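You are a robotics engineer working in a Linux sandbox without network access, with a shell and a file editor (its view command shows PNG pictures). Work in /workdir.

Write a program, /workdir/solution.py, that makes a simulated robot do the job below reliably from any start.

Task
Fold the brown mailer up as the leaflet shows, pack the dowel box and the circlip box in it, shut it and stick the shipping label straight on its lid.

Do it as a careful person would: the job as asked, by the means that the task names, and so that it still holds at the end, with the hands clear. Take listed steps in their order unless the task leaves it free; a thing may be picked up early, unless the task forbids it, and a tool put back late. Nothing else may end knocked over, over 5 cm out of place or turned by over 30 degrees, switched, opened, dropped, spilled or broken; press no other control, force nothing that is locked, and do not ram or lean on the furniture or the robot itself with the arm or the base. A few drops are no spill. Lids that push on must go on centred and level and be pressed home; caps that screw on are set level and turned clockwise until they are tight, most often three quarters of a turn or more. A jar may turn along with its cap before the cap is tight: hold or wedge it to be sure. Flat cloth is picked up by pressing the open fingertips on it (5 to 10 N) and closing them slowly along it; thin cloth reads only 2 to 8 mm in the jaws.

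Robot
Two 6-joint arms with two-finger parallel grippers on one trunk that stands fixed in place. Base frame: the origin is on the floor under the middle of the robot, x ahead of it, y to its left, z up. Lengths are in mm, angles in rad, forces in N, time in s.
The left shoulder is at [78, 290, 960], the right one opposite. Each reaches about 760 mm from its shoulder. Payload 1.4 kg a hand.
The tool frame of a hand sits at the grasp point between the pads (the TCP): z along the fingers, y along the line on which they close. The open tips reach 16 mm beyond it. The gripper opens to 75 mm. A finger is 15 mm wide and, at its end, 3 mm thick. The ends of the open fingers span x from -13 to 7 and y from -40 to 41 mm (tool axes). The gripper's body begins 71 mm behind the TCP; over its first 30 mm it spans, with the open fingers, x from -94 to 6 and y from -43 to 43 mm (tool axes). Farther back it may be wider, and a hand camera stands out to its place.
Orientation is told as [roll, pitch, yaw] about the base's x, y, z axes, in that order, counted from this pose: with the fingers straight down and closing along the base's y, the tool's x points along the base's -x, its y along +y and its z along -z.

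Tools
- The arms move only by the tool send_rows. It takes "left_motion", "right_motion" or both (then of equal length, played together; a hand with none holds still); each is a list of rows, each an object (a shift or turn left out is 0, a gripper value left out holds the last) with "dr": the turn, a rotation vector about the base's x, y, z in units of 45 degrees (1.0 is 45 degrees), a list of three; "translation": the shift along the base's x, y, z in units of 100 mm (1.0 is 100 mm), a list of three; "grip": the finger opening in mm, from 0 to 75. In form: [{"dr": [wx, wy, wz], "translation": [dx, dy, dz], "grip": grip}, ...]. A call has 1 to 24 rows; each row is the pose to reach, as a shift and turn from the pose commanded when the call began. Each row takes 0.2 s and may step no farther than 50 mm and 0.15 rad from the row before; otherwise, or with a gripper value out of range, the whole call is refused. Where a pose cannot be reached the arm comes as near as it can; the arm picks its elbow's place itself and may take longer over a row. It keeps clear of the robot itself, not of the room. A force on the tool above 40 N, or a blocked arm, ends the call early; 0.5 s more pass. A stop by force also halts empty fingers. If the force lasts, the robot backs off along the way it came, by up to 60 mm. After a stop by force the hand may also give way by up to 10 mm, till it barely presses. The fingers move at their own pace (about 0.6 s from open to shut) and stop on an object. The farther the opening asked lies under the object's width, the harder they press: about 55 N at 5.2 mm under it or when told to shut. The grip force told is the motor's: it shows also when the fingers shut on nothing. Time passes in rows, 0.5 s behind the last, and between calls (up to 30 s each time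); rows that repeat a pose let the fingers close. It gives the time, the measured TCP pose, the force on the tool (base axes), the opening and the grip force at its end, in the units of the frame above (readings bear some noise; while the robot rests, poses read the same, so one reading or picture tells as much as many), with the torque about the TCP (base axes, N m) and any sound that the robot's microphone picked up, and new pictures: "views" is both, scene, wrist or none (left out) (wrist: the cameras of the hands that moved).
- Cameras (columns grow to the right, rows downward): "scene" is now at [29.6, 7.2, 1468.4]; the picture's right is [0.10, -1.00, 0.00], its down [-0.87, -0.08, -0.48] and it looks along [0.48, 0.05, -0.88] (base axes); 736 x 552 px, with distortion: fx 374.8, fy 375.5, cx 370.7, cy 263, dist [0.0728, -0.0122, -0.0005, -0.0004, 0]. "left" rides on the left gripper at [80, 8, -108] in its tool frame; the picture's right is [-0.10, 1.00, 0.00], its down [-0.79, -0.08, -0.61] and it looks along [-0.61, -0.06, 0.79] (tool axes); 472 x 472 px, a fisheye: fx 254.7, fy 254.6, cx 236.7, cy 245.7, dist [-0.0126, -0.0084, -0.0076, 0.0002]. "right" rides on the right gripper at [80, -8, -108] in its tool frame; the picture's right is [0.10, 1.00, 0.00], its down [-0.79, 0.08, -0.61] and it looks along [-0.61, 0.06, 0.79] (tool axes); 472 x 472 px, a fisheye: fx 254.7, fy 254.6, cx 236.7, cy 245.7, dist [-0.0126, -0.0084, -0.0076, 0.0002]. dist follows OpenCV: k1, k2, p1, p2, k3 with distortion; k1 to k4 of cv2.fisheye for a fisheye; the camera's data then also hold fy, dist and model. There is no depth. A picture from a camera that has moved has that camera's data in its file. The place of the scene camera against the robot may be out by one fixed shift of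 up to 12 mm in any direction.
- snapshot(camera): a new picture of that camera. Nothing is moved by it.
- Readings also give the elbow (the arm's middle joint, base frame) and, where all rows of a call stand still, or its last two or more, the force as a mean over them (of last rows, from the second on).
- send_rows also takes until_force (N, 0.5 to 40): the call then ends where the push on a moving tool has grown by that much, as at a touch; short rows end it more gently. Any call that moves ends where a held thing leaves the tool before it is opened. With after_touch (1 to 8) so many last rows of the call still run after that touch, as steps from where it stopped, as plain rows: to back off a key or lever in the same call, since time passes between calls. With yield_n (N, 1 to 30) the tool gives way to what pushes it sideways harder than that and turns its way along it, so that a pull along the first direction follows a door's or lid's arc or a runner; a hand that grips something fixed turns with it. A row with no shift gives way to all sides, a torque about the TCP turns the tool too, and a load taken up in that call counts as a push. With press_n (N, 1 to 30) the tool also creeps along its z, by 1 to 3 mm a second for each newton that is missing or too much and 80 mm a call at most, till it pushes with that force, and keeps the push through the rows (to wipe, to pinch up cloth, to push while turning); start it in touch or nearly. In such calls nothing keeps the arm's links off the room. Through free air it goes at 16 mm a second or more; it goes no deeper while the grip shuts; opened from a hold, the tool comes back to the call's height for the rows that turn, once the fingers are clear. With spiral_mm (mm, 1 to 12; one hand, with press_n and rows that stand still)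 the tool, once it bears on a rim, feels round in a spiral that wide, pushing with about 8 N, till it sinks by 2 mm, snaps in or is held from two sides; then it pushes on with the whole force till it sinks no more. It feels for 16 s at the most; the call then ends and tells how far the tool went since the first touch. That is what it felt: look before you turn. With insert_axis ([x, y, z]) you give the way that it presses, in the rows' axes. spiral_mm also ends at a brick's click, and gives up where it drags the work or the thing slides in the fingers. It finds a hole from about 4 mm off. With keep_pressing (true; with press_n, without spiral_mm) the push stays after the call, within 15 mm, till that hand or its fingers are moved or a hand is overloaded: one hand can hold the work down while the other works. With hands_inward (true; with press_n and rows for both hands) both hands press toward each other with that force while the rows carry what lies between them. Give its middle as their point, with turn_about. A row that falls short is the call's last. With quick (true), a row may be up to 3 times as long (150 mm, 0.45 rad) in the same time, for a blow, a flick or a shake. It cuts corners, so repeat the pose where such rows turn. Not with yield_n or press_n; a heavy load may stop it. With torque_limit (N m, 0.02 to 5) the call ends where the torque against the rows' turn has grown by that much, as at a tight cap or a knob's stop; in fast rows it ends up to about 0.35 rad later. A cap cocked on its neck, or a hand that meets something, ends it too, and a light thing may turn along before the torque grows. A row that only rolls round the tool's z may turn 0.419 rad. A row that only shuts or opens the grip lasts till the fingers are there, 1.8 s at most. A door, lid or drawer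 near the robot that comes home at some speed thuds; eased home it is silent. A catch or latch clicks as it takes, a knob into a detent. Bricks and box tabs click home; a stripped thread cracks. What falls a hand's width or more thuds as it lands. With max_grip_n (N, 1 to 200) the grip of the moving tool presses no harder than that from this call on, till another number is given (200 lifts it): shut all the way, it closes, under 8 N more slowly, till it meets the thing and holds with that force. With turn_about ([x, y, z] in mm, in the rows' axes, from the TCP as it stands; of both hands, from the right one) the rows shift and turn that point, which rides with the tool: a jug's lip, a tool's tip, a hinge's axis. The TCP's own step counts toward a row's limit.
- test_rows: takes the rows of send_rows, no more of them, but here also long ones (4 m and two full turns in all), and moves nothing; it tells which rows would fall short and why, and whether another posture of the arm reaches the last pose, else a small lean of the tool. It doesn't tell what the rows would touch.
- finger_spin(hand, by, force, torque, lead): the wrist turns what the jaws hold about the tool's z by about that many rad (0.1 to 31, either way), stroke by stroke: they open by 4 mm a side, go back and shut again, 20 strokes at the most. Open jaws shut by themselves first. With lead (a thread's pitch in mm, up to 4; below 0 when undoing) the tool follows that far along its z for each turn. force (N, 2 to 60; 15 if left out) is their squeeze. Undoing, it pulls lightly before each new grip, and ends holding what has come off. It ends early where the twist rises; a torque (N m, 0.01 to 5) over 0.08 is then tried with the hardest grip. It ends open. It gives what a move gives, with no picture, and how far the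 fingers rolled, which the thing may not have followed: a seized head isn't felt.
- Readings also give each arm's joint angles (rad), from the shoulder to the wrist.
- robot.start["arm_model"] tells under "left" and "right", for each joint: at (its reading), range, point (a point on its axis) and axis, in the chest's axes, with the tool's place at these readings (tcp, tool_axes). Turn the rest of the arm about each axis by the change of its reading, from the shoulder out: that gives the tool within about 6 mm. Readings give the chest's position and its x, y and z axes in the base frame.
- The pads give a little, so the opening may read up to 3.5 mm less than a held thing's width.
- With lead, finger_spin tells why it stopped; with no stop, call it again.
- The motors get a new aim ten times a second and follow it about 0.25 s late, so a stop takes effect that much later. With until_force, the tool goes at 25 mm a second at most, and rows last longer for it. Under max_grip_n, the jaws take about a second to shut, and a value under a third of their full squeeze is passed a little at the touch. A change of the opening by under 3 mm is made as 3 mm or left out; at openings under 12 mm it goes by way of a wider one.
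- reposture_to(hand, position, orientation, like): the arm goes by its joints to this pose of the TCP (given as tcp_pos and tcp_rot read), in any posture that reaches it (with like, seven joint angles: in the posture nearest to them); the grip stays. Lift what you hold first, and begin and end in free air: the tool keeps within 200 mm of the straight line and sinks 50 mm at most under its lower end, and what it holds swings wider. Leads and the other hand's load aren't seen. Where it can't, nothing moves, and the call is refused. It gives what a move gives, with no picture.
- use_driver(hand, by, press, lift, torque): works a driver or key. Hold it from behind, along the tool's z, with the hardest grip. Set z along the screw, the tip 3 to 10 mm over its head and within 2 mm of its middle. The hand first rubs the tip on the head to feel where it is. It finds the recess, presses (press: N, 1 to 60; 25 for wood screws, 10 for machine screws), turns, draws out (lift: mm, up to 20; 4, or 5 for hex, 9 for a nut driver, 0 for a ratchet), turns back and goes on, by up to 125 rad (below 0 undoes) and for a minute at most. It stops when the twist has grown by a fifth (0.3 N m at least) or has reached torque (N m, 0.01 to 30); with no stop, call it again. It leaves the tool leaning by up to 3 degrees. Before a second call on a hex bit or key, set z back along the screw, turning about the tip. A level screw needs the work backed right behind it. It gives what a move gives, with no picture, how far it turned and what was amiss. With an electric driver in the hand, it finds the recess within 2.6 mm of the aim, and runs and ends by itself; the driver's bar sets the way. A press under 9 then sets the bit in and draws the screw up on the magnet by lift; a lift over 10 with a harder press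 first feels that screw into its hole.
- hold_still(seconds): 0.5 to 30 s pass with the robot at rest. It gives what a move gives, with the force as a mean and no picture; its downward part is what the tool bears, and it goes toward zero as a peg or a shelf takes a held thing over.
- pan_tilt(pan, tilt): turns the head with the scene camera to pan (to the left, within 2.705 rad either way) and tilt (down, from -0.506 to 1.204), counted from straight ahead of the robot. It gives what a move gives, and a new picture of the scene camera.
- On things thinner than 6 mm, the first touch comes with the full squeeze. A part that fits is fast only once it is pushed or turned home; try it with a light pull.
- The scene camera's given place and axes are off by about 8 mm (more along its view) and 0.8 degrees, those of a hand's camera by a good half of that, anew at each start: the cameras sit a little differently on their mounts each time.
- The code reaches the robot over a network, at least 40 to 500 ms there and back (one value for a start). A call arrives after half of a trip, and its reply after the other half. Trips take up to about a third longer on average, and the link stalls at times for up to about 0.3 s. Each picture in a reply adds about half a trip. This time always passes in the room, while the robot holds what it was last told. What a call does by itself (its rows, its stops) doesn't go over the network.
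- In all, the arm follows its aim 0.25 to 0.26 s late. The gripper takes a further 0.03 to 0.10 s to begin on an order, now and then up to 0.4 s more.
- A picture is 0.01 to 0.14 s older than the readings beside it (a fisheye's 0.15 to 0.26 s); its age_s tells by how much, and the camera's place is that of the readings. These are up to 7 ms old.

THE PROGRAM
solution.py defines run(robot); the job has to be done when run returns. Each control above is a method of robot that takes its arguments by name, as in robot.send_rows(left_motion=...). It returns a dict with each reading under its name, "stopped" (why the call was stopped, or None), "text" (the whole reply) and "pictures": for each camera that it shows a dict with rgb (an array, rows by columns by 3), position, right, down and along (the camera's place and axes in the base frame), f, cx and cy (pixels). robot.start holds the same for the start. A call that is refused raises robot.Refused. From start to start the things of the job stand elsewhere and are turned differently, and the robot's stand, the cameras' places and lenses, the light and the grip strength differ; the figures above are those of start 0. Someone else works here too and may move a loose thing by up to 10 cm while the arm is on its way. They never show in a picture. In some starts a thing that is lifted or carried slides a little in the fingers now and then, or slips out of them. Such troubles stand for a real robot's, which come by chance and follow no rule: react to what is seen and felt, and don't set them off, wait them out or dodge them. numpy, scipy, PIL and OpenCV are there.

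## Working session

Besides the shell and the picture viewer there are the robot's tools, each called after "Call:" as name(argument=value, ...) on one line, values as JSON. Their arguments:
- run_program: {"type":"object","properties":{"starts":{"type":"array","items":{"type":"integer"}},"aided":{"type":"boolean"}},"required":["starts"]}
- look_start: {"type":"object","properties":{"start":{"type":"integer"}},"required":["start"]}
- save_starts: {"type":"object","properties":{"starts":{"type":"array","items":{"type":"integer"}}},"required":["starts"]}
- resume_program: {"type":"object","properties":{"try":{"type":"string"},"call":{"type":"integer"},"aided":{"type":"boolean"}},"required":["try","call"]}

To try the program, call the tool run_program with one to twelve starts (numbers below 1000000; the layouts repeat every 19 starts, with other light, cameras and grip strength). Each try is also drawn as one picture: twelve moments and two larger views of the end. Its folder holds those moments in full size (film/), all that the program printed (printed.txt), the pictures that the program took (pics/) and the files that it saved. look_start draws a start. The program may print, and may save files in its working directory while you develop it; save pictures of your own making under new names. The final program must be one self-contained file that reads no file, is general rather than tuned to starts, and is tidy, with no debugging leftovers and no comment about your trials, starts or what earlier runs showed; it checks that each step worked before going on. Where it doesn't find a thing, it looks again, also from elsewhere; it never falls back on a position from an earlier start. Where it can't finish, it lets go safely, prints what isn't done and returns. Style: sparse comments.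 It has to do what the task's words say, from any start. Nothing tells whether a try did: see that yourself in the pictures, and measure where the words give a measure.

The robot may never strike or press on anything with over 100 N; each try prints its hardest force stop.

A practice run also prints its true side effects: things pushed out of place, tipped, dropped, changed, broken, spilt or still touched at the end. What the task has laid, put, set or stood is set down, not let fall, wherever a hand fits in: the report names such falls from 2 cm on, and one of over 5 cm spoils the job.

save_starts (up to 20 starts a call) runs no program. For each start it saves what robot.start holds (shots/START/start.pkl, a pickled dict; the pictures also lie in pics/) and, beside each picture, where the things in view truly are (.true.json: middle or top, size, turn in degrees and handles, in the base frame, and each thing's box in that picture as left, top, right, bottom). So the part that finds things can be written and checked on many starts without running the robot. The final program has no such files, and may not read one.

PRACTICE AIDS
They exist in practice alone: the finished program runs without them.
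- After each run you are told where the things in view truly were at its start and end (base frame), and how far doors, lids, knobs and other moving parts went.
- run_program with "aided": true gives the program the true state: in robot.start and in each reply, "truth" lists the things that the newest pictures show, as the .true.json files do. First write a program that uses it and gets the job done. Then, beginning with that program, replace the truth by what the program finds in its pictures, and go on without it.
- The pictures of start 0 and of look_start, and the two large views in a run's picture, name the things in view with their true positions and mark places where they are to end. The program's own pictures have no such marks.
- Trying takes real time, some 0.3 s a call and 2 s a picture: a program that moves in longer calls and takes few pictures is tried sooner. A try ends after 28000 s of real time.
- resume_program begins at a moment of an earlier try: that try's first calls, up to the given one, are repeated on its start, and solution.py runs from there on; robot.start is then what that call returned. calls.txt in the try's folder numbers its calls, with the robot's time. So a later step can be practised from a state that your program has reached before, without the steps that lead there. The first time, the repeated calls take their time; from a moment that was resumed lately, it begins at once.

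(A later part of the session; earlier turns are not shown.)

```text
truly, at the start (base frame, mm): brown mailer middle [363.0, -17.0, 741.0], turned -109.0 degrees; dowel box middle [456.0, -320.0, 748.0], turned 109.0 degrees; brown mailer inside top [366.0, -19.0, 743.0], turned -109.0 degrees; circlip box middle [302.0, -329.0, 749.0], turned -26.0 degrees; shipping label middle [492.0, 254.0, 815.0], turned -79.0 degrees; lead boot middle [249.0, 445.0, 749.0], turned -90.0 degrees; lead boot middle [249.0, 500.0, 749.0], turned -90.0 degrees; ignition lead middle [400.0, 439.0, 745.0]; lead boot middle [249.0, 555.0, 749.0], turned -90.0 degrees; ignition lead middle [400.0, 494.0, 745.0]; ignition lead middle [400.0, 549.0, 745.0]; brown mailer right inner wall middle [301.0, -193.0, 741.0], turned to 0.0 degrees (shut 90.0, open 0.0); brown mailer right wall top middle [312.0, -162.0, 741.0], turned to 0.0 degrees (shut 90.0, open 0.0); brown mailer right outer wall middle [323.0, -130.0, 741.0], turned to -0.0 degrees (shut 90.0, open 0.0); brown mailer right front ear middle [248.0, -92.0, 741.0], turned to -0.0 degrees (shut 90.0, open 0.0); brown mailer right back ear middle [405.0, -147.0, 741.0], turned to 0.0 degrees (shut 90.0, open 0.0)
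truly, at the end (base frame, mm): brown mailer middle [364.0, -14.0, 741.0], turned -89.0 degrees; brown mailer inside top [368.0, -13.0, 743.0], turned -89.0 degrees; circlip box middle [376.0, 17.0, 752.0], turned 1.0 degrees; shipping label middle [372.0, -31.0, 802.0], turned -89.0 degrees; lead boot middle [249.0, 445.0, 749.0], turned -90.0 degrees; lead boot middle [249.0, 500.0, 749.0], turned -90.0 degrees; lead boot middle [249.0, 555.0, 749.0], turned -90.0 degrees; ignition lead middle [400.0, 439.0, 745.0]; ignition lead middle [400.0, 494.0, 745.0]; ignition lead middle [400.0, 549.0, 745.0]; lead boot middle [551.0, 445.0, 749.0], turned -90.0 degrees; brown mailer right wall top middle [366.0, -99.0, 802.0], turned to 92.0 degrees (shut 90.0, open 0.0); lead boot middle [551.0, 500.0, 749.0], turned -90.0 degrees; brown mailer right front ear middle [336.0, -99.0, 771.0], turned to 89.5 degrees (shut 90.0, open 0.0); label feeder middle [534.0, 262.0, 777.0], turned -79.0 degrees; lead boot middle [551.0, 555.0, 749.0], turned -90.0 degrees
truly, parts that move: brown mailer right inner wall turns from 90 (shut) to 0 (open) degrees: 0 at the start, -0.2 to 109.7 on the way, 87.3 at the end; brown mailer right wall top turns from 90 (shut) to 0 (open) degrees: 0 at the start, 0 to 98.9 on the way, 92 at the end; brown mailer right outer wall turns from 90 (shut) to 0 (open) degrees: -0 at the start, -0 to 90.4 on the way, 89.6 at the end; brown mailer right front ear turns from 90 (shut) to 0 (open) degrees: -0 at the start, -76.2 to 154.8 on the way, 89.5 at the end; brown mailer right back ear turns from 90 (shut) to 0 (open) degrees: 0 at the start, -31.5 to 139.1 on the way, 89.5 at the end; brown mailer left front ear turns from 90 (shut) to 0 (open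) degrees: -0 at the start, -76.2 to 155.6 on the way, 89.5 at the end; brown mailer front wall turns from 90 (shut) to 0 (open) degrees: 0 at the start, 0 to 160.4 on the way, 89.3 at the end; brown mailer left outer wall turns from 90 (shut) to 0 (open) degrees: -0 at the start, -0 to 90.5 on the way, 89.6 at the end
The mailer is folded, packed, shut and labelled.

start 199: the program ran to its end; ended at 952 s after 371 calls; force stops 0; side effects: none; picture: runs/123_start199/film.png
truly, at the start (base frame, mm): brown mailer middle [385.0, -100.0, 741.0], turned -94.0 degrees; dowel box middle [484.0, -343.0, 748.0], turned 98.0 degrees; brown mailer inside top [389.0, -101.0, 743.0], turned -94.0 degrees; circlip box middle [658.0, -277.0, 749.0], turned 8.0 degrees; shipping label middle [639.0, 240.0, 815.0], turned -110.0 degrees; brown mailer right front ear middle [295.0, -203.0, 741.0], turned to -0.0 degrees (shut 90.0, open 0.0); brown mailer right outer wall middle [377.0, -219.0, 741.0], turned to -0.0 degrees (shut 90.0, open 0.0); brown mailer right wall top middle [374.0, -253.0, 741.0], turned to 0.0 degrees (shut 90.0, open 0.0); brown mailer right inner wall middle [372.0, -286.0, 741.0], turned to 0.0 degrees (shut 90.0, open 0.0); brown mailer front wall middle [301.0, -95.0, 741.0], turned to -0.0 degrees (shut 90.0, open 0.0); brown mailer right back ear middle [460.0, -215.0, 741.0], turned to 0.0 degrees (shut 90.0, open 0.0); brown mailer left front ear middle [310.0, 14.0, 741.0], turned to -0.0 degrees (shut 90.0, open 0.0); brown mailer back wall middle [470.0, -107.0, 741.0], turned to -0.0 degrees (shut 90.0, open 0.0); brown mailer left wall top middle [396.0, 52.0, 741.0], turned to 0.0 degrees (shut 90.0, open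 0.0); brown mailer left outer wall middle [394.0, 18.0, 741.0], turned to -0.0 degrees (shut 90.0, open 0.0); brown mailer left inner wall middle [398.0, 85.0, 741.0], turned to 0.0 degrees (shut 90.0, open 0.0)
truly, at the end (base frame, mm): brown mailer middle [377.0, -13.0, 741.0], turned -93.0 degrees; brown mailer inside top [381.0, -13.0, 743.0], turned -93.0 degrees; shipping label middle [377.0, -35.0, 802.0], turned -94.0 degrees; lead boot middle [349.0, 445.0, 749.0], turned -90.0 degrees; lead boot middle [349.0, 500.0, 749.0], turned -90.0 degrees; lead boot middle [349.0, 555.0, 749.0], turned -90.0 degrees; ignition lead middle [500.0, 439.0, 745.0]; ignition lead middle [500.0, 494.0, 745.0]; ignition lead middle [500.0, 549.0, 745.0]; brown mailer right wall top middle [373.0, -98.0, 802.0], turned to 92.2 degrees (shut 90.0, open 0.0); brown mailer right front ear middle [342.0, -96.0, 771.0], turned to 89.5 degrees (shut 90.0, open 0.0); brown mailer right outer wall middle [372.0, -101.0, 772.0], turned to 89.6 degrees (shut 90.0, open 0.0); brown mailer right inner wall middle [373.0, -94.0, 772.0], turned to 87.2 degrees (shut 90.0, open 0.0); brown mailer right lid wing middle [374.0, -85.0, 778.0], turned to 102.8 degrees (shut 90.0, open 0.0); brown mailer left wall top middle [382.0, 72.0, 802.0], turned to 92.0 degrees (shut 90.0, open 0.0)
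truly, parts that move: brown mailer right front ear turns from 90 (shut) to 0 (open) degrees: -0 at the start, -75.5 to 158 on the way, 89.5 at the end; brown mailer right outer wall turns from 90 (shut) to 0 (open) degrees: -0 at the start, -0 to 90.5 on the way, 89.6 at the end; brown mailer right wall top turns from 90 (shut) to 0 (open) degrees: 0 at the start, 0 to 98.7 on the way, 92.2 at the end; brown mailer right inner wall turns from 90 (shut) to 0 (open) degrees: 0 at the start, -2.5 to 106.2 on the way, 87.2 at the end; brown mailer front wall turns from 90 (shut) to 0 (open) degrees: -0 at the start, -0 to 160.3 on the way, 89.4 at the end; brown mailer right back ear turns from 90 (shut) to 0 (open) degrees: 0 at the start, -35.7 to 154.9 on the way, 89.5 at the end; brown mailer left front ear turns from 90 (shut) to 0 (open) degrees: -0 at the start, -75.5 to 157.4 on the way, 89.5 at the end; brown mailer back wall turns from 90 (shut) to 0 (open) degrees: -0 at the start, -0 to 150.6 on the way, 91.1 at the end
The mailer is folded, packed, shut and labelled.

start 203: the program ran to its end; ended at 953 s after 376 calls; force stops 0; side effects: none; picture: runs/123_start203/film.png
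truly, at the start (base frame, mm): brown mailer middle [409.0, 54.0, 741.0], turned 119.0 degrees; dowel box middle [445.0, -316.0, 748.0], turned 100.0 degrees; brown mailer inside top [406.0, 52.0, 743.0], turned 119.0 degrees; circlip box middle [320.0, -271.0, 749.0], turned -19.0 degrees; shipping label middle [598.0, 270.0, 815.0], turned -63.0 degrees; brown mailer right back ear middle [284.0, 109.0, 741.0], turned to 0.0 degrees (shut 90.0, open 0.0); brown mailer right outer wall middle [352.0, 158.0, 741.0], turned to -0.0 degrees (shut 90.0, open 0.0); brown mailer right wall top middle [335.0, 188.0, 741.0], turned to 0.0 degrees (shut 90.0, open 0.0); brown mailer back wall middle [335.0, 13.0, 741.0], turned to -0.0 degrees (shut 90.0, open 0.0); brown mailer right inner wall middle [319.0, 217.0, 741.0], turned to 0.0 degrees (shut 90.0, open 0.0); brown mailer right lid wing middle [214.0, 59.0, 741.0], turned to 0.0 degrees (shut 90.0, open 0.0); brown mailer right front ear middle [429.0, 189.0, 741.0], turned to -0.0 degrees (shut 90.0, open 0.0); brown mailer lid middle [263.0, -27.0, 741.0], turned to -0.0 degrees (shut 90.0, open 0.0); brown mailer left lid wing middle [311.0, -114.0, 741.0], turned to 0.0 degrees (shut 90.0, open 0.0); brown mailer front wall middle [483.0, 95.0, 741.0], turned to 0.0 degrees (shut 90.0, open 0.0); brown mailer left back ear middle [389.0, -81.0, 741.0], turned to 0.0 degrees (shut 90.0, open 0.0)
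truly, at the end (base frame, mm): brown mailer middle [379.0, 4.0, 741.0], turned -86.0 degrees; brown mailer inside top [383.0, 4.0, 743.0], turned -86.0 degrees; circlip box middle [389.0, 40.0, 752.0], turned 2.0 degrees; shipping label middle [384.0, -17.0, 802.0], turned -86.0 degrees; lead boot middle [299.0, 495.0, 749.0], turned -90.0 degrees; lead boot middle [299.0, 550.0, 749.0], turned -90.0 degrees; lead boot middle [299.0, 605.0, 749.0], turned -90.0 degrees; ignition lead middle [450.0, 489.0, 745.0]; ignition lead middle [450.0, 544.0, 745.0]; ignition lead middle [450.0, 599.0, 745.0]; brown mailer left wall top middle [374.0, 89.0, 803.0], turned to 82.3 degrees (shut 90.0, open 0.0); brown mailer left front ear middle [343.0, 87.0, 771.0], turned to 89.5 degrees (shut 90.0, open 0.0); brown mailer right wall top middle [385.0, -81.0, 803.0], turned to 88.5 degrees (shut 90.0, open 0.0); brown mailer left outer wall middle [373.0, 92.0, 772.0], turned to 89.6 degrees (shut 90.0, open 0.0); brown mailer right front ear middle [355.0, -83.0, 771.0], turned to 89.5 degrees (shut 90.0, open 0.0); brown mailer left inner wall middle [374.0, 85.0, 773.0], turned to 97.0 degrees (shut 90.0, open 0.0)
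truly, parts that move: brown mailer right back ear turns from 90 (shut) to 0 (open) degrees: 0 at the start, -24.5 to 130.7 on the way, 89.5 at the end; brown mailer right outer wall turns from 90 (shut) to 0 (open) degrees: -0 at the start, -0 to 90.4 on the way, 89.5 at the end; brown mailer right wall top turns from 90 (shut) to 0 (open) degrees: 0 at the start, 0 to 98 on the way, 88.5 at the end; brown mailer back wall turns from 90 (shut) to 0 (open) degrees: -0 at the start, -0 to 147 on the way, 91.1 at the end; brown mailer right inner wall turns from 90 (shut) to 0 (open) degrees: 0 at the start, -1.7 to 110.7 on the way, 90.9 at the end; brown mailer right lid wing turns from 90 (shut) to 0 (open) degrees: 0 at the start, -1.5 to 172 on the way, 101.9 at the end; brown mailer right front ear turns from 90 (shut) to 0 (open) degrees: -0 at the start, -73.4 to 156 on the way, 89.5 at the end; brown mailer lid turns from 90 (shut) to 0 (open) degrees: -0 at the start, -54.3 to 91.5 on the way, 91.4 at the end
The mailer is folded, packed, shut and labelled.

start 209: the program ran to its end; ended at 762 s after 374 calls; force stops 1, the hardest at 40 N; side effects: none; picture: runs/123_start209/film.png
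truly, at the start (base frame, mm): brown mailer middle [323.0, 43.0, 741.0], turned -91.0 degrees; dowel box middle [564.0, -256.0, 748.0], turned -102.0 degrees; brown mailer inside top [327.0, 42.0, 743.0], turned -91.0 degrees; circlip box middle [464.0, -216.0, 749.0], turned -3.0 degrees; shipping label middle [511.0, 326.0, 815.0], turned -60.0 degrees; brown mailer left outer wall middle [325.0, 162.0, 741.0], turned to -0.0 degrees (shut 90.0, open 0.0); brown mailer left front ear middle [242.0, 153.0, 741.0], turned to -0.0 degrees (shut 90.0, open 0.0); brown mailer left wall top middle [326.0, 195.0, 741.0], turned to 0.0 degrees (shut 90.0, open 0.0); brown mailer left back ear middle [408.0, 150.0, 741.0], turned to 0.0 degrees (shut 90.0, open 0.0); brown mailer front wall middle [239.0, 44.0, 741.0], turned to 0.0 degrees (shut 90.0, open 0.0); brown mailer left inner wall middle [326.0, 229.0, 741.0], turned to 0.0 degrees (shut 90.0, open 0.0); brown mailer back wall middle [408.0, 41.0, 741.0], turned to -0.0 degrees (shut 90.0, open 0.0); brown mailer left lid wing middle [493.0, 139.0, 741.0], turned to 0.0 degrees (shut 90.0, open 0.0); brown mailer lid middle [491.0, 40.0, 741.0], turned to -0.0 degrees (shut 90.0, open 0.0); brown mailer right outer wall middle [321.0, -76.0, 741.0], turned to -0.0 degrees (shut 90.0, open 0.0); brown mailer right front ear middle [238.0, -65.0, 741.0], turned to -0.0 degrees (shut 90.0, open 0.0)
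truly, at the end (base frame, mm): brown mailer middle [386.0, -21.0, 741.0], turned -90.0 degrees; dowel box middle [393.0, -48.0, 751.0], turned -180.0 degrees; brown mailer inside top [390.0, -21.0, 743.0], turned -90.0 degrees; shipping label middle [389.0, -40.0, 802.0], turned -90.0 degrees; lead boot middle [249.0, 545.0, 749.0], turned -90.0 degrees; lead boot middle [249.0, 600.0, 749.0], turned -90.0 degrees; ignition lead middle [400.0, 539.0, 745.0]; lead boot middle [249.0, 655.0, 749.0], turned -90.0 degrees; ignition lead middle [400.0, 594.0, 745.0]; ignition lead middle [400.0, 649.0, 745.0]; label feeder middle [549.0, 348.0, 777.0], turned -60.0 degrees; brown mailer right wall top middle [387.0, -106.0, 803.0], turned to 87.9 degrees (shut 90.0, open 0.0); lead boot middle [551.0, 545.0, 749.0], turned -90.0 degrees; brown mailer right front ear middle [356.0, -106.0, 771.0], turned to 89.5 degrees (shut 90.0, open 0.0); brown mailer right outer wall middle [387.0, -110.0, 772.0], turned to 89.5 degrees (shut 90.0, open 0.0); brown mailer right inner wall middle [387.0, -103.0, 773.0], turned to 91.5 degrees (shut 90.0, open 0.0)
truly, parts that move: brown mailer left outer wall turns from 90 (shut) to 0 (open) degrees: -0 at the start, -0 to 90.5 on the way, 89.6 at the end; brown mailer left front ear turns from 90 (shut) to 0 (open) degrees: -0 at the start, -74.3 to 157.4 on the way, 89.5 at the end; brown mailer left wall top turns from 90 (shut) to 0 (open) degrees: 0 at the start, 0 to 99.2 on the way, 81.8 at the end; brown mailer left back ear turns from 90 (shut) to 0 (open) degrees: 0 at the start, -29 to 153.5 on the way, 89.5 at the end; brown mailer front wall turns from 90 (shut) to 0 (open) degrees: 0 at the start, 0 to 159.9 on the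 way, 89.3 at the end; brown mailer left inner wall turns from 90 (shut) to 0 (open) degrees: 0 at the start, -1 to 110.7 on the way, 97.4 at the end; brown mailer back wall turns from 90 (shut) to 0 (open) degrees: -0 at the start, -0 to 148.9 on the way, 91.1 at the end; brown mailer left lid wing turns from 90 (shut) to 0 (open) degrees: 0 at the start, -1.5 to 172 on the way, 103.1 at the end
The mailer is folded, packed, shut and labelled.

start 210: the program ran to its end; ended at 869 s after 377 calls; force stops 1, the hardest at 40 N; side effects: none; picture: runs/123_start210/film.png
truly, at the start (base frame, mm): brown mailer middle [459.0, 17.0, 741.0], turned 153.0 degrees; dowel box middle [549.0, -294.0, 748.0], turned 144.0 degrees; brown mailer inside top [457.0, 13.0, 743.0], turned 153.0 degrees; circlip box middle [353.0, -437.0, 749.0], turned -11.0 degrees; shipping label middle [518.0, 240.0, 815.0], turned -90.0 degrees; brown mailer right wall top middle [322.0, 85.0, 741.0], turned to 0.0 degrees (shut 90.0, open 0.0); brown mailer tuck flap middle [349.0, -204.0, 741.0], turned to -0.0 degrees (shut 90.0, open 0.0); brown mailer right inner wall middle [292.0, 100.0, 741.0], turned to 0.0 degrees (shut 90.0, open 0.0); brown mailer right outer wall middle [352.0, 70.0, 741.0], turned to -0.0 degrees (shut 90.0, open 0.0); brown mailer right front ear middle [399.0, 140.0, 741.0], turned to -0.0 degrees (shut 90.0, open 0.0); brown mailer lid middle [384.0, -133.0, 741.0], turned to -0.0 degrees (shut 90.0, open 0.0); brown mailer right back ear middle [325.0, -9.0, 741.0], turned to 0.0 degrees (shut 90.0, open 0.0); brown mailer right lid wing middle [295.0, -89.0, 741.0], turned to 0.0 degrees (shut 90.0, open 0.0); brown mailer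 left lid wing middle [473.0, -178.0, 741.0], turned to 0.0 degrees (shut 90.0, open 0.0); brown mailer back wall middle [421.0, -59.0, 741.0], turned to -0.0 degrees (shut 90.0, open 0.0); brown mailer front wall middle [497.0, 92.0, 741.0], turned to 0.0 degrees (shut 90.0, open 0.0)
truly, at the end (base frame, mm): brown mailer middle [400.0, -20.0, 741.0], turned -87.0 degrees; brown mailer inside top [404.0, -20.0, 743.0], turned -87.0 degrees; circlip box middle [406.0, 15.0, 752.0], turned 4.0 degrees; shipping label middle [399.0, -37.0, 802.0], turned -87.0 degrees; lead boot middle [299.0, 445.0, 749.0], turned -90.0 degrees; lead boot middle [299.0, 500.0, 749.0], turned -90.0 degrees; lead boot middle [299.0, 555.0, 749.0], turned -90.0 degrees; ignition lead middle [450.0, 439.0, 745.0]; ignition lead middle [450.0, 494.0, 745.0]; ignition lead middle [450.0, 549.0, 745.0]; brown mailer right wall top middle [404.0, -105.0, 803.0], turned to 79.2 degrees (shut 90.0, open 0.0); brown mailer right front ear middle [373.0, -106.0, 771.0], turned to 89.5 degrees (shut 90.0, open 0.0); brown mailer right outer wall middle [404.0, -108.0, 772.0], turned to 89.6 degrees (shut 90.0, open 0.0); brown mailer right inner wall middle [403.0, -101.0, 774.0], turned to 100.0 degrees (shut 90.0, open 0.0); lead boot middle [601.0, 445.0, 749.0], turned -90.0 degrees; brown mailer right back ear middle [433.0, -103.0, 770.0], turned to 89.5 degrees (shut 90.0, open 0.0)
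truly, parts that move: brown mailer right wall top turns from 90 (shut) to 0 (open) degrees: 0 at the start, 0 to 89.6 on the way, 79.2 at the end; brown mailer tuck flap turns from 90 (shut) to 0 (open) degrees: -0 at the start, -0 to 115.4 on the way, 88.2 at the end; brown mailer right inner wall turns from 90 (shut) to 0 (open) degrees: 0 at the start, 0 to 118.3 on the way, 100 at the end; brown mailer right outer wall turns from 90 (shut) to 0 (open) degrees: -0 at the start, -0 to 90.4 on the way, 89.6 at the end; brown mailer right front ear turns from 90 (shut) to 0 (open) degrees: -0 at the start, -72.4 to 154.5 on the way, 89.5 at the end; brown mailer lid turns from 90 (shut) to 0 (open) degrees: -0 at the start, -56.4 to 91.4 on the way, 91.4 at the end; brown mailer right back ear turns from 90 (shut) to 0 (open) degrees: 0 at the start, -28.2 to 135.5 on the way, 89.5 at the end; brown mailer right lid wing turns from 90 (shut) to 0 (open) degrees: 0 at the start, -1.4 to 172 on the way, 103.1 at the end
The mailer is folded, packed, shut and labelled.

start 214: the program ran to its end; ended at 1056 s after 456 calls; force stops 1, the hardest at 40 N; side effects: none; picture: runs/123_start214/film.png
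truly, at the start (base frame, mm): brown mailer middle [460.0, 105.0, 741.0], turned -105.0 degrees; dowel box middle [629.0, -118.0, 748.0], turned -35.0 degrees; brown mailer inside top [463.0, 104.0, 743.0], turned -105.0 degrees; circlip box middle [600.0, -224.0, 749.0], turned -100.0 degrees; shipping label middle [566.0, 466.0, 815.0], turned -122.0 degrees; brown mailer front wall middle [378.0, 128.0, 741.0], turned to 0.0 degrees (shut 90.0, open 0.0); brown mailer left front ear middle [408.0, 232.0, 741.0], turned to -0.0 degrees (shut 90.0, open 0.0); brown mailer right front ear middle [351.0, 22.0, 741.0], turned to -0.0 degrees (shut 90.0, open 0.0); brown mailer left outer wall middle [491.0, 220.0, 741.0], turned to -0.0 degrees (shut 90.0, open 0.0); brown mailer left wall top middle [500.0, 253.0, 741.0], turned to 0.0 degrees (shut 90.0, open 0.0); brown mailer right outer wall middle [428.0, -10.0, 741.0], turned to -0.0 degrees (shut 90.0, open 0.0); brown mailer left inner wall middle [509.0, 285.0, 741.0], turned to 0.0 degrees (shut 90.0, open 0.0); brown mailer back wall middle [541.0, 83.0, 741.0], turned to -0.0 degrees (shut 90.0, open 0.0); brown mailer left back ear middle [568.0, 188.0, 741.0], turned to 0.0 degrees (shut 90.0, open 0.0); brown mailer right wall top middle [419.0, -42.0, 741.0], turned to 0.0 degrees (shut 90.0, open 0.0); brown mailer right back ear middle [511.0, -22.0, 741.0], turned to 0.0 degrees (shut 90.0, open 0.0)
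truly, at the end (base frame, mm): brown mailer middle [423.0, -29.0, 741.0], turned -88.0 degrees; dowel box middle [433.0, -54.0, 751.0], turned 2.0 degrees; brown mailer inside top [427.0, -29.0, 743.0], turned -88.0 degrees; shipping label middle [427.0, -46.0, 802.0], turned -87.0 degrees; lead boot middle [399.0, 595.0, 749.0], turned -90.0 degrees; lead boot middle [399.0, 650.0, 749.0], turned -90.0 degrees; lead boot middle [399.0, 705.0, 749.0], turned -90.0 degrees; brown mailer right wall top middle [426.0, -115.0, 803.0], turned to 84.6 degrees (shut 90.0, open 0.0); brown mailer right front ear middle [395.0, -115.0, 771.0], turned to 89.5 degrees (shut 90.0, open 0.0); ignition lead middle [550.0, 589.0, 745.0]; brown mailer right outer wall middle [426.0, -118.0, 772.0], turned to 89.6 degrees (shut 90.0, open 0.0); label feeder middle [603.0, 443.0, 777.0], turned -122.0 degrees; brown mailer right inner wall middle [425.0, -111.0, 773.0], turned to 94.7 degrees (shut 90.0, open 0.0)
truly, parts that move: brown mailer front wall turns from 90 (shut) to 0 (open) degrees: 0 at the start, -0.3 to 160.7 on the way, 89.3 at the end; brown mailer left front ear turns from 90 (shut) to 0 (open) degrees: -0 at the start, -76.8 to 154.7 on the way, 89.5 at the end; brown mailer right front ear turns from 90 (shut) to 0 (open) degrees: -0 at the start, -76.8 to 157.2 on the way, 89.5 at the end; brown mailer left outer wall turns from 90 (shut) to 0 (open) degrees: -0 at the start, -0 to 90.4 on the way, 89.6 at the end; brown mailer left wall top turns from 90 (shut) to 0 (open) degrees: 0 at the start, 0 to 99.2 on the way, 87 at the end; brown mailer right outer wall turns from 90 (shut) to 0 (open) degrees: -0 at the start, -0 to 90.5 on the way, 89.6 at the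 end; brown mailer left inner wall turns from 90 (shut) to 0 (open) degrees: 0 at the start, -5.1 to 111 on the way, 92.3 at the end; brown mailer back wall turns from 90 (shut) to 0 (open) degrees: -0 at the start, -0 to 147.2 on the way, 91.1 at the end
The mailer is folded, packed, shut and labelled.
```

```bash
cd /workdir && head -5 runs/123_start195/calls.txt | cut -c1-250 && ls runs/123_start195/pics | head -5 && ls runs/123_start195/pics | wc -l && for d in runs/122_start* runs/123_start*; do echo "$d: $(grep -ic 'stop' $d/calls.txt) stop, $(grep -ic 'thud' $d/calls.txt) thud, $(grep -ic 'left the tool' $d/calls.txt) left; $(cmp -s $d/solution.py solution.py && echo same)"; done; grep -i "stop" runs/12[23]_start*/calls.txt | cut -c1-220 | head -50
```

```text
1 2.8 s send_rows
2 4.0 s pan_tilt
3 4.1 s snapshot
4 7.5 s send_rows
5 8.6 s hold_still
000_left.json
000_left.png
000_right.json
000_right.png
000_scene.json
196
runs/122_start180: 0 stop, 0 thud, 0 left; same
runs/122_start181: 0 stop, 0 thud, 0 left; same
runs/122_start182: 0 stop, 0 thud, 0 left; same
runs/122_start183: 0 stop, 0 thud, 0 left; same
runs/122_start184: 0 stop, 0 thud, 0 left; same
runs/122_start185: 0 stop, 0 thud, 0 left; same
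runs/122_start186: 0 stop, 0 thud, 0 left; same
runs/122_start187: 0 stop, 0 thud, 0 left; same
runs/122_start188: 0 stop, 0 thud, 0 left; same
runs/122_start189: 0 stop, 0 thud, 0 left; same
runs/122_start190: 0 stop, 0 thud, 0 left; same
runs/122_start191: 0 stop, 0 thud, 0 left; same
runs/123_start192: 0 stop, 0 thud, 0 left; same
runs/123_start193: 0 stop, 0 thud, 0 left; same
runs/123_start194: 0 stop, 0 thud, 0 left; same
runs/123_start195: 0 stop, 0 thud, 0 left; same
runs/123_start196: 0 stop, 0 thud, 0 left; same
runs/123_start197: 0 stop, 0 thud, 0 left; same
runs/123_start198: 0 stop, 0 thud, 0 left; same
runs/123_start199: 0 stop, 0 thud, 0 left; same
runs/123_start203: 0 stop, 0 thud, 0 left; same
runs/123_start209: 0 stop, 0 thud, 0 left; same
runs/123_start210: 0 stop, 0 thud, 0 left; same
runs/123_start214: 0 stop, 0 thud, 0 left; same
```

```bash
cd /workdir && python - <<'E'
import glob,cv2,numpy as np
ds=sorted(glob.glob('runs/122_start*'))+sorted(glob.glob('runs/123_start*'))
tiles=[]
for d in ds:
    f=sorted(glob.glob(d+'/film/*.png'))[-1]
    im=cv2.imread(f)
    h,w=im.shape[:2]
    c=im[int(h*.36):int(h*.60),int(w*.40):int(w*.66)]
    c=cv2.resize(c,(270,186),interpolation=cv2.INTER_CUBIC)
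    cv2.putText(c,d[-3:],(4,16),0,.55,(0,255,255),2)
    tiles.append(c)
print(h,w)
cv2.imwrite('/tmp/ends.png',np.vstack([np.hstack(tiles[i:i+6]) for i in range(0,24,6)]))
E
```

```text
400 640
```

View /tmp/ends.png

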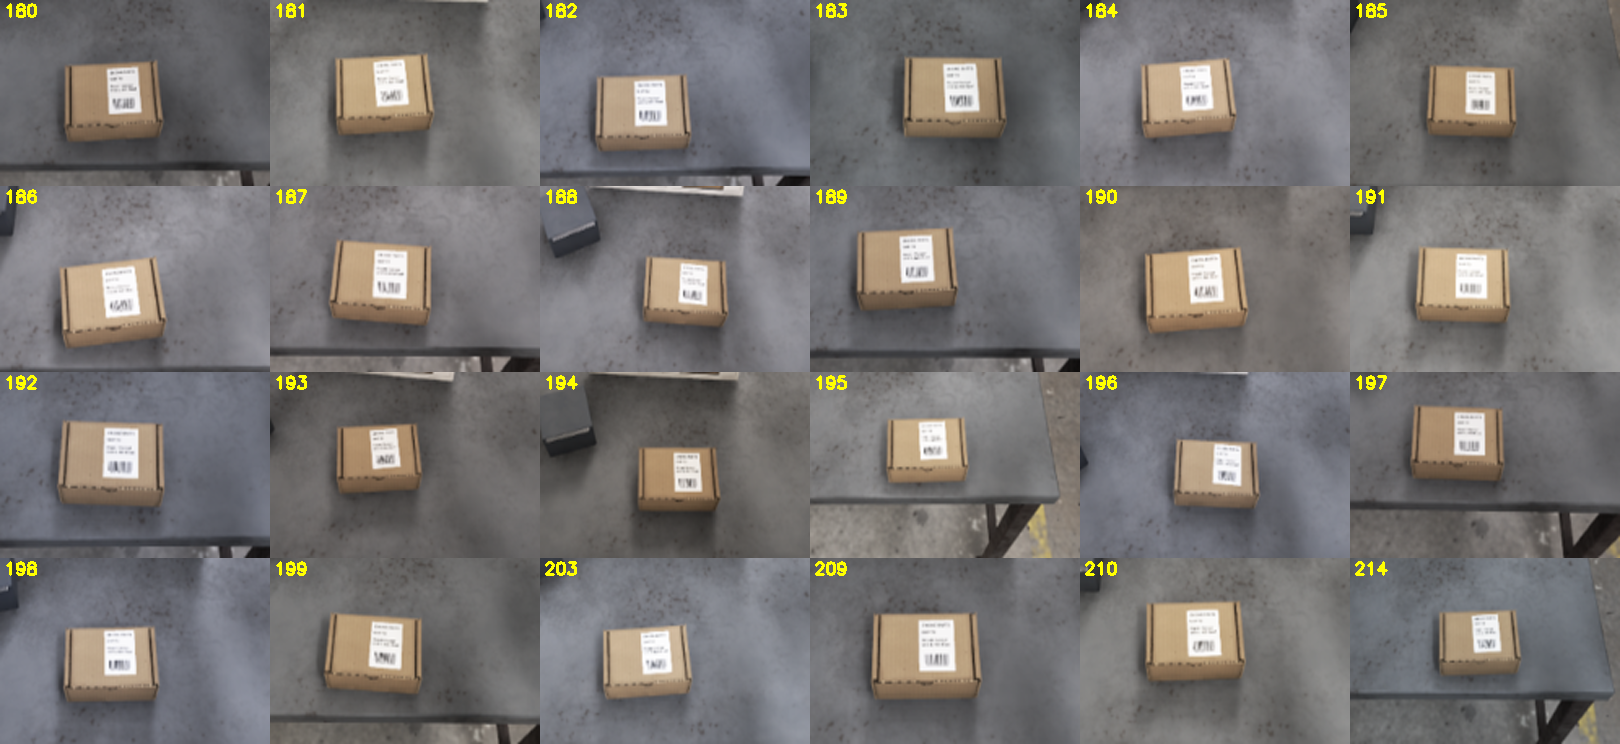

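```bash
cd /workdir && python - <<'E'
import glob,cv2,numpy as np
ds=sorted(glob.glob('runs/122_start*'))+sorted(glob.glob('runs/123_start*'))
tiles=[]
for d in ds:
    fs=sorted(glob.glob(d+'/pics/*_scene.png'))
    last=cv2.imread(fs[-2])
    best=None
    for f in fs[-16:-7]:
        im=cv2.imread(f)
        c=im[200:340,300:490]
        hsv=cv2.cvtColor(c,cv2.COLOR_BGR2HSV)
        g=((hsv[...,0]>45)&(hsv[...,0]<90)&(hsv[...,1]>90)&(hsv[...,2]>35)).sum()
        b=((hsv[...,0]>100)&(hsv[...,0]<125)&(hsv[...,1]>110)&(hsv[...,2]>35)).sum()
        s=min(g,b)
        if best is None or s>best[0]: best=(s,c,f)
    c=cv2.resize(best[1],(270,199),interpolation=cv2.INTER_CUBIC)
    cv2.putText(c,d[-3:]+' '+best[2].split('/')[-1][:3],(4,16),0,.55,(0,255,255),2)
    tiles.append(c)
cv2.imwrite('/tmp/packed.png',np.vstack([np.hstack(tiles[i:i+6]) for i in range(0,24,6)]))
E
for d in runs/122_start* runs/123_start*; do echo "$d right pics: $(ls $d/pics/*_right.png | wc -l) scene: $(ls $d/pics/*_scene.png | wc -l) repostures: $(grep -c reposture $d/calls.txt) printed: $(cat $d/printed.txt)"; done
```

```text
runs/122_start180 right pics: 22 scene: 53 repostures: 4 printed: The mailer is folded, packed, shut and labelled.
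runs/122_start181 right pics: 19 scene: 52 repostures: 4 printed: The mailer is folded, packed, shut and labelled.
runs/122_start182 right pics: 20 scene: 52 repostures: 4 printed: The mailer is folded, packed, shut and labelled.
runs/122_start183 right pics: 19 scene: 50 repostures: 2 printed: The mailer is folded, packed, shut and labelled.
runs/122_start184 right pics: 19 scene: 53 repostures: 4 printed: The mailer is folded, packed, shut and labelled.
runs/122_start185 right pics: 19 scene: 48 repostures: 4 printed: The mailer is folded, packed, shut and labelled.
runs/122_start186 right pics: 17 scene: 48 repostures: 6 printed: The mailer is folded, packed, shut and labelled.
runs/122_start187 right pics: 20 scene: 52 repostures: 4 printed: The mailer is folded, packed, shut and labelled.
runs/122_start188 right pics: 19 scene: 53 repostures: 6 printed: The mailer is folded, packed, shut and labelled.
runs/122_start189 right pics: 16 scene: 51 repostures: 6 printed: The mailer is folded, packed, shut and labelled.
runs/122_start190 right pics: 17 scene: 49 repostures: 6 printed: The mailer is folded, packed, shut and labelled.
runs/122_start191 right pics: 18 scene: 57 repostures: 6 printed: The mailer is folded, packed, shut and labelled.
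runs/123_start192 right pics: 18 scene: 50 repostures: 6 printed: The mailer is folded, packed, shut and labelled.
runs/123_start193 right pics: 20 scene: 53 repostures: 6 printed: The mailer is folded, packed, shut and labelled.
runs/123_start194 right pics: 19 scene: 50 repostures: 4 printed: The mailer is folded, packed, shut and labelled.
runs/123_start195 right pics: 17 scene: 73 repostures: 4 printed: The mailer is folded, packed, shut and labelled.
runs/123_start196 right pics: 20 scene: 53 repostures: 4 printed: The mailer is folded, packed, shut and labelled.
runs/123_start197 right pics: 15 scene: 46 repostures: 4 printed: The mailer is folded, packed, shut and labelled.
runs/123_start198 right pics: 19 scene: 49 repostures: 4 printed: The mailer is folded, packed, shut and labelled.
runs/123_start199 right pics: 19 scene: 52 repostures: 6 printed: The mailer is folded, packed, shut and labelled.
runs/123_start203 right pics: 19 scene: 52 repostures: 4 printed: The mailer is folded, packed, shut and labelled.
runs/123_start209 right pics: 19 scene: 51 repostures: 6 printed: The mailer is folded, packed, shut and labelled.
runs/123_start210 right pics: 17 scene: 54 repostures: 6 printed: The mailer is folded, packed, shut and labelled.
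runs/123_start214 right pics: 18 scene: 68 repostures: 4 printed: The mailer is folded, packed, shut and labelled.
```

View /tmp/packed.png

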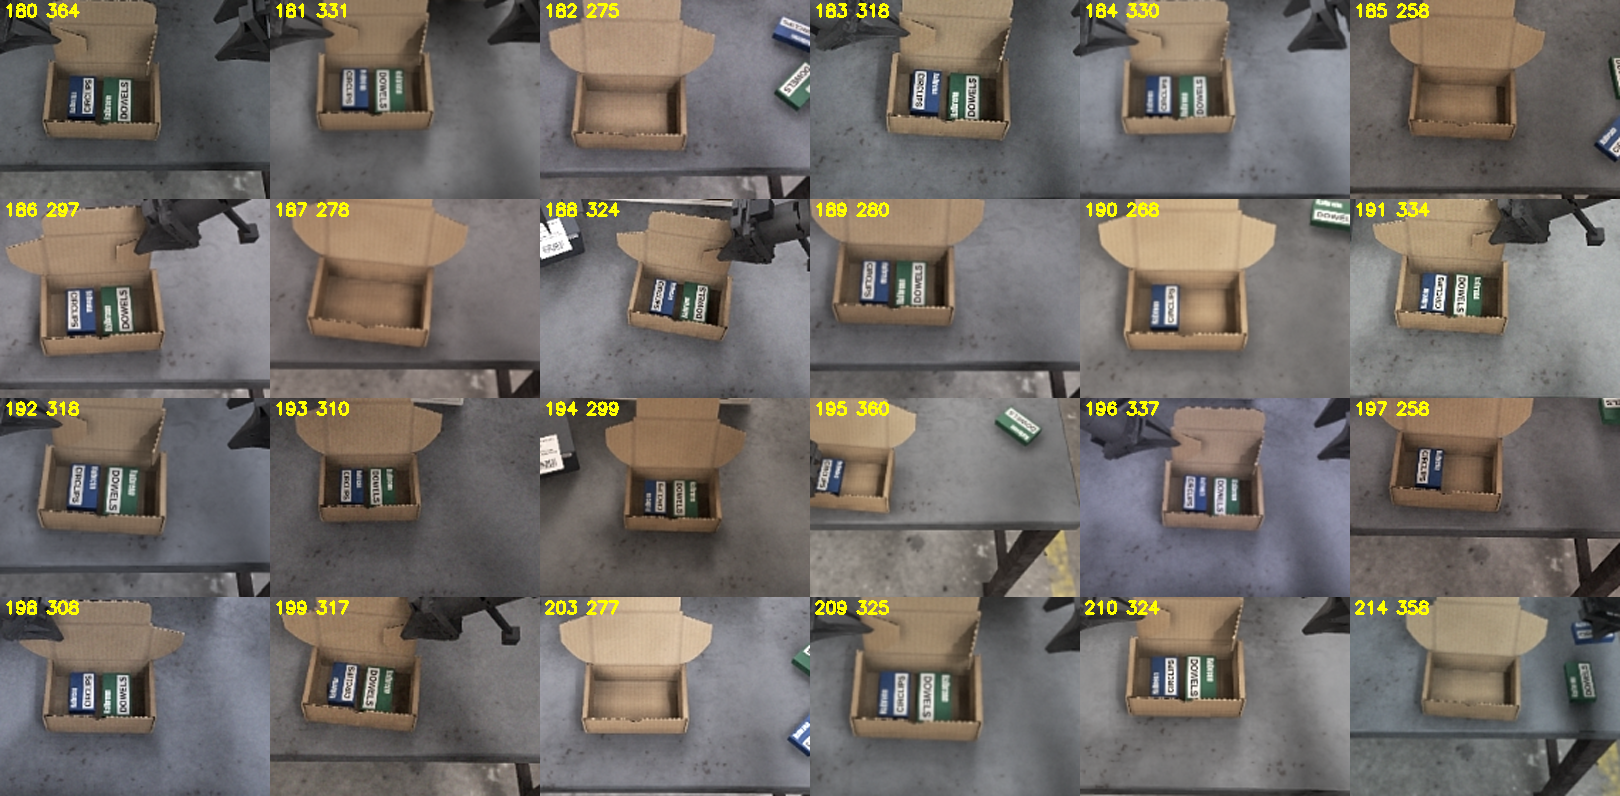

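```bash
cd /workdir && python - <<'E'
import glob,cv2,numpy as np
rows=[]
for k in (-9,-8):
    tiles=[]
    for n in (182,185,187,190,195,197,203,214):
        d=glob.glob(f'runs/12[23]_start{n}')[0]
        f=sorted(glob.glob(d+'/pics/*_scene.png'))[k]
        c=cv2.resize(cv2.imread(f)[200:340,300:470],(204,168),interpolation=cv2.INTER_CUBIC)
        cv2.putText(c,f'{n} '+f.split('/')[-1][:3],(4,16),0,.55,(0,255,255),2)
        tiles.append(c)
    rows.append(np.hstack(tiles))
cv2.imwrite('/tmp/packed2.png',np.vstack(rows))
E
cmp solution.py dev/final_122.py && echo unchanged
```

```text
unchanged
```

View /tmp/packed2.png

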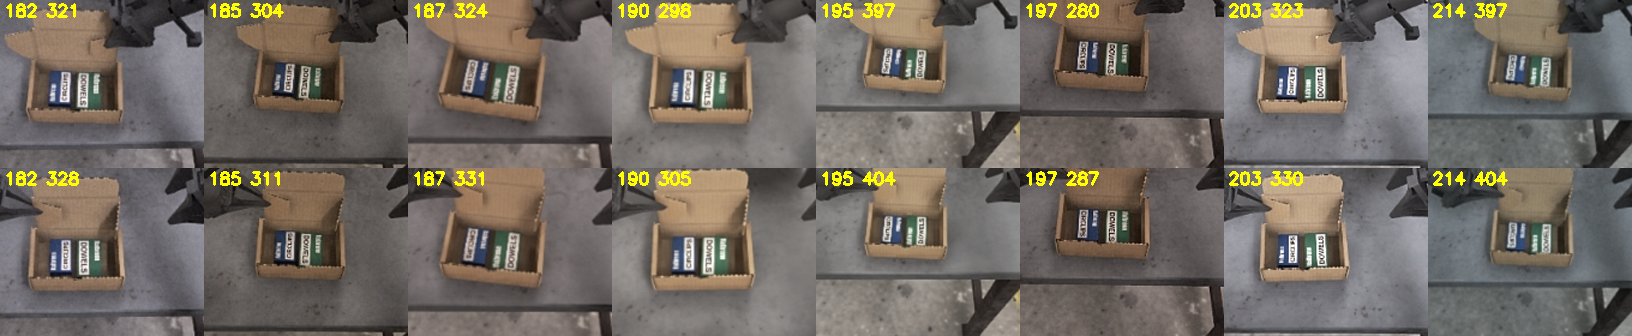

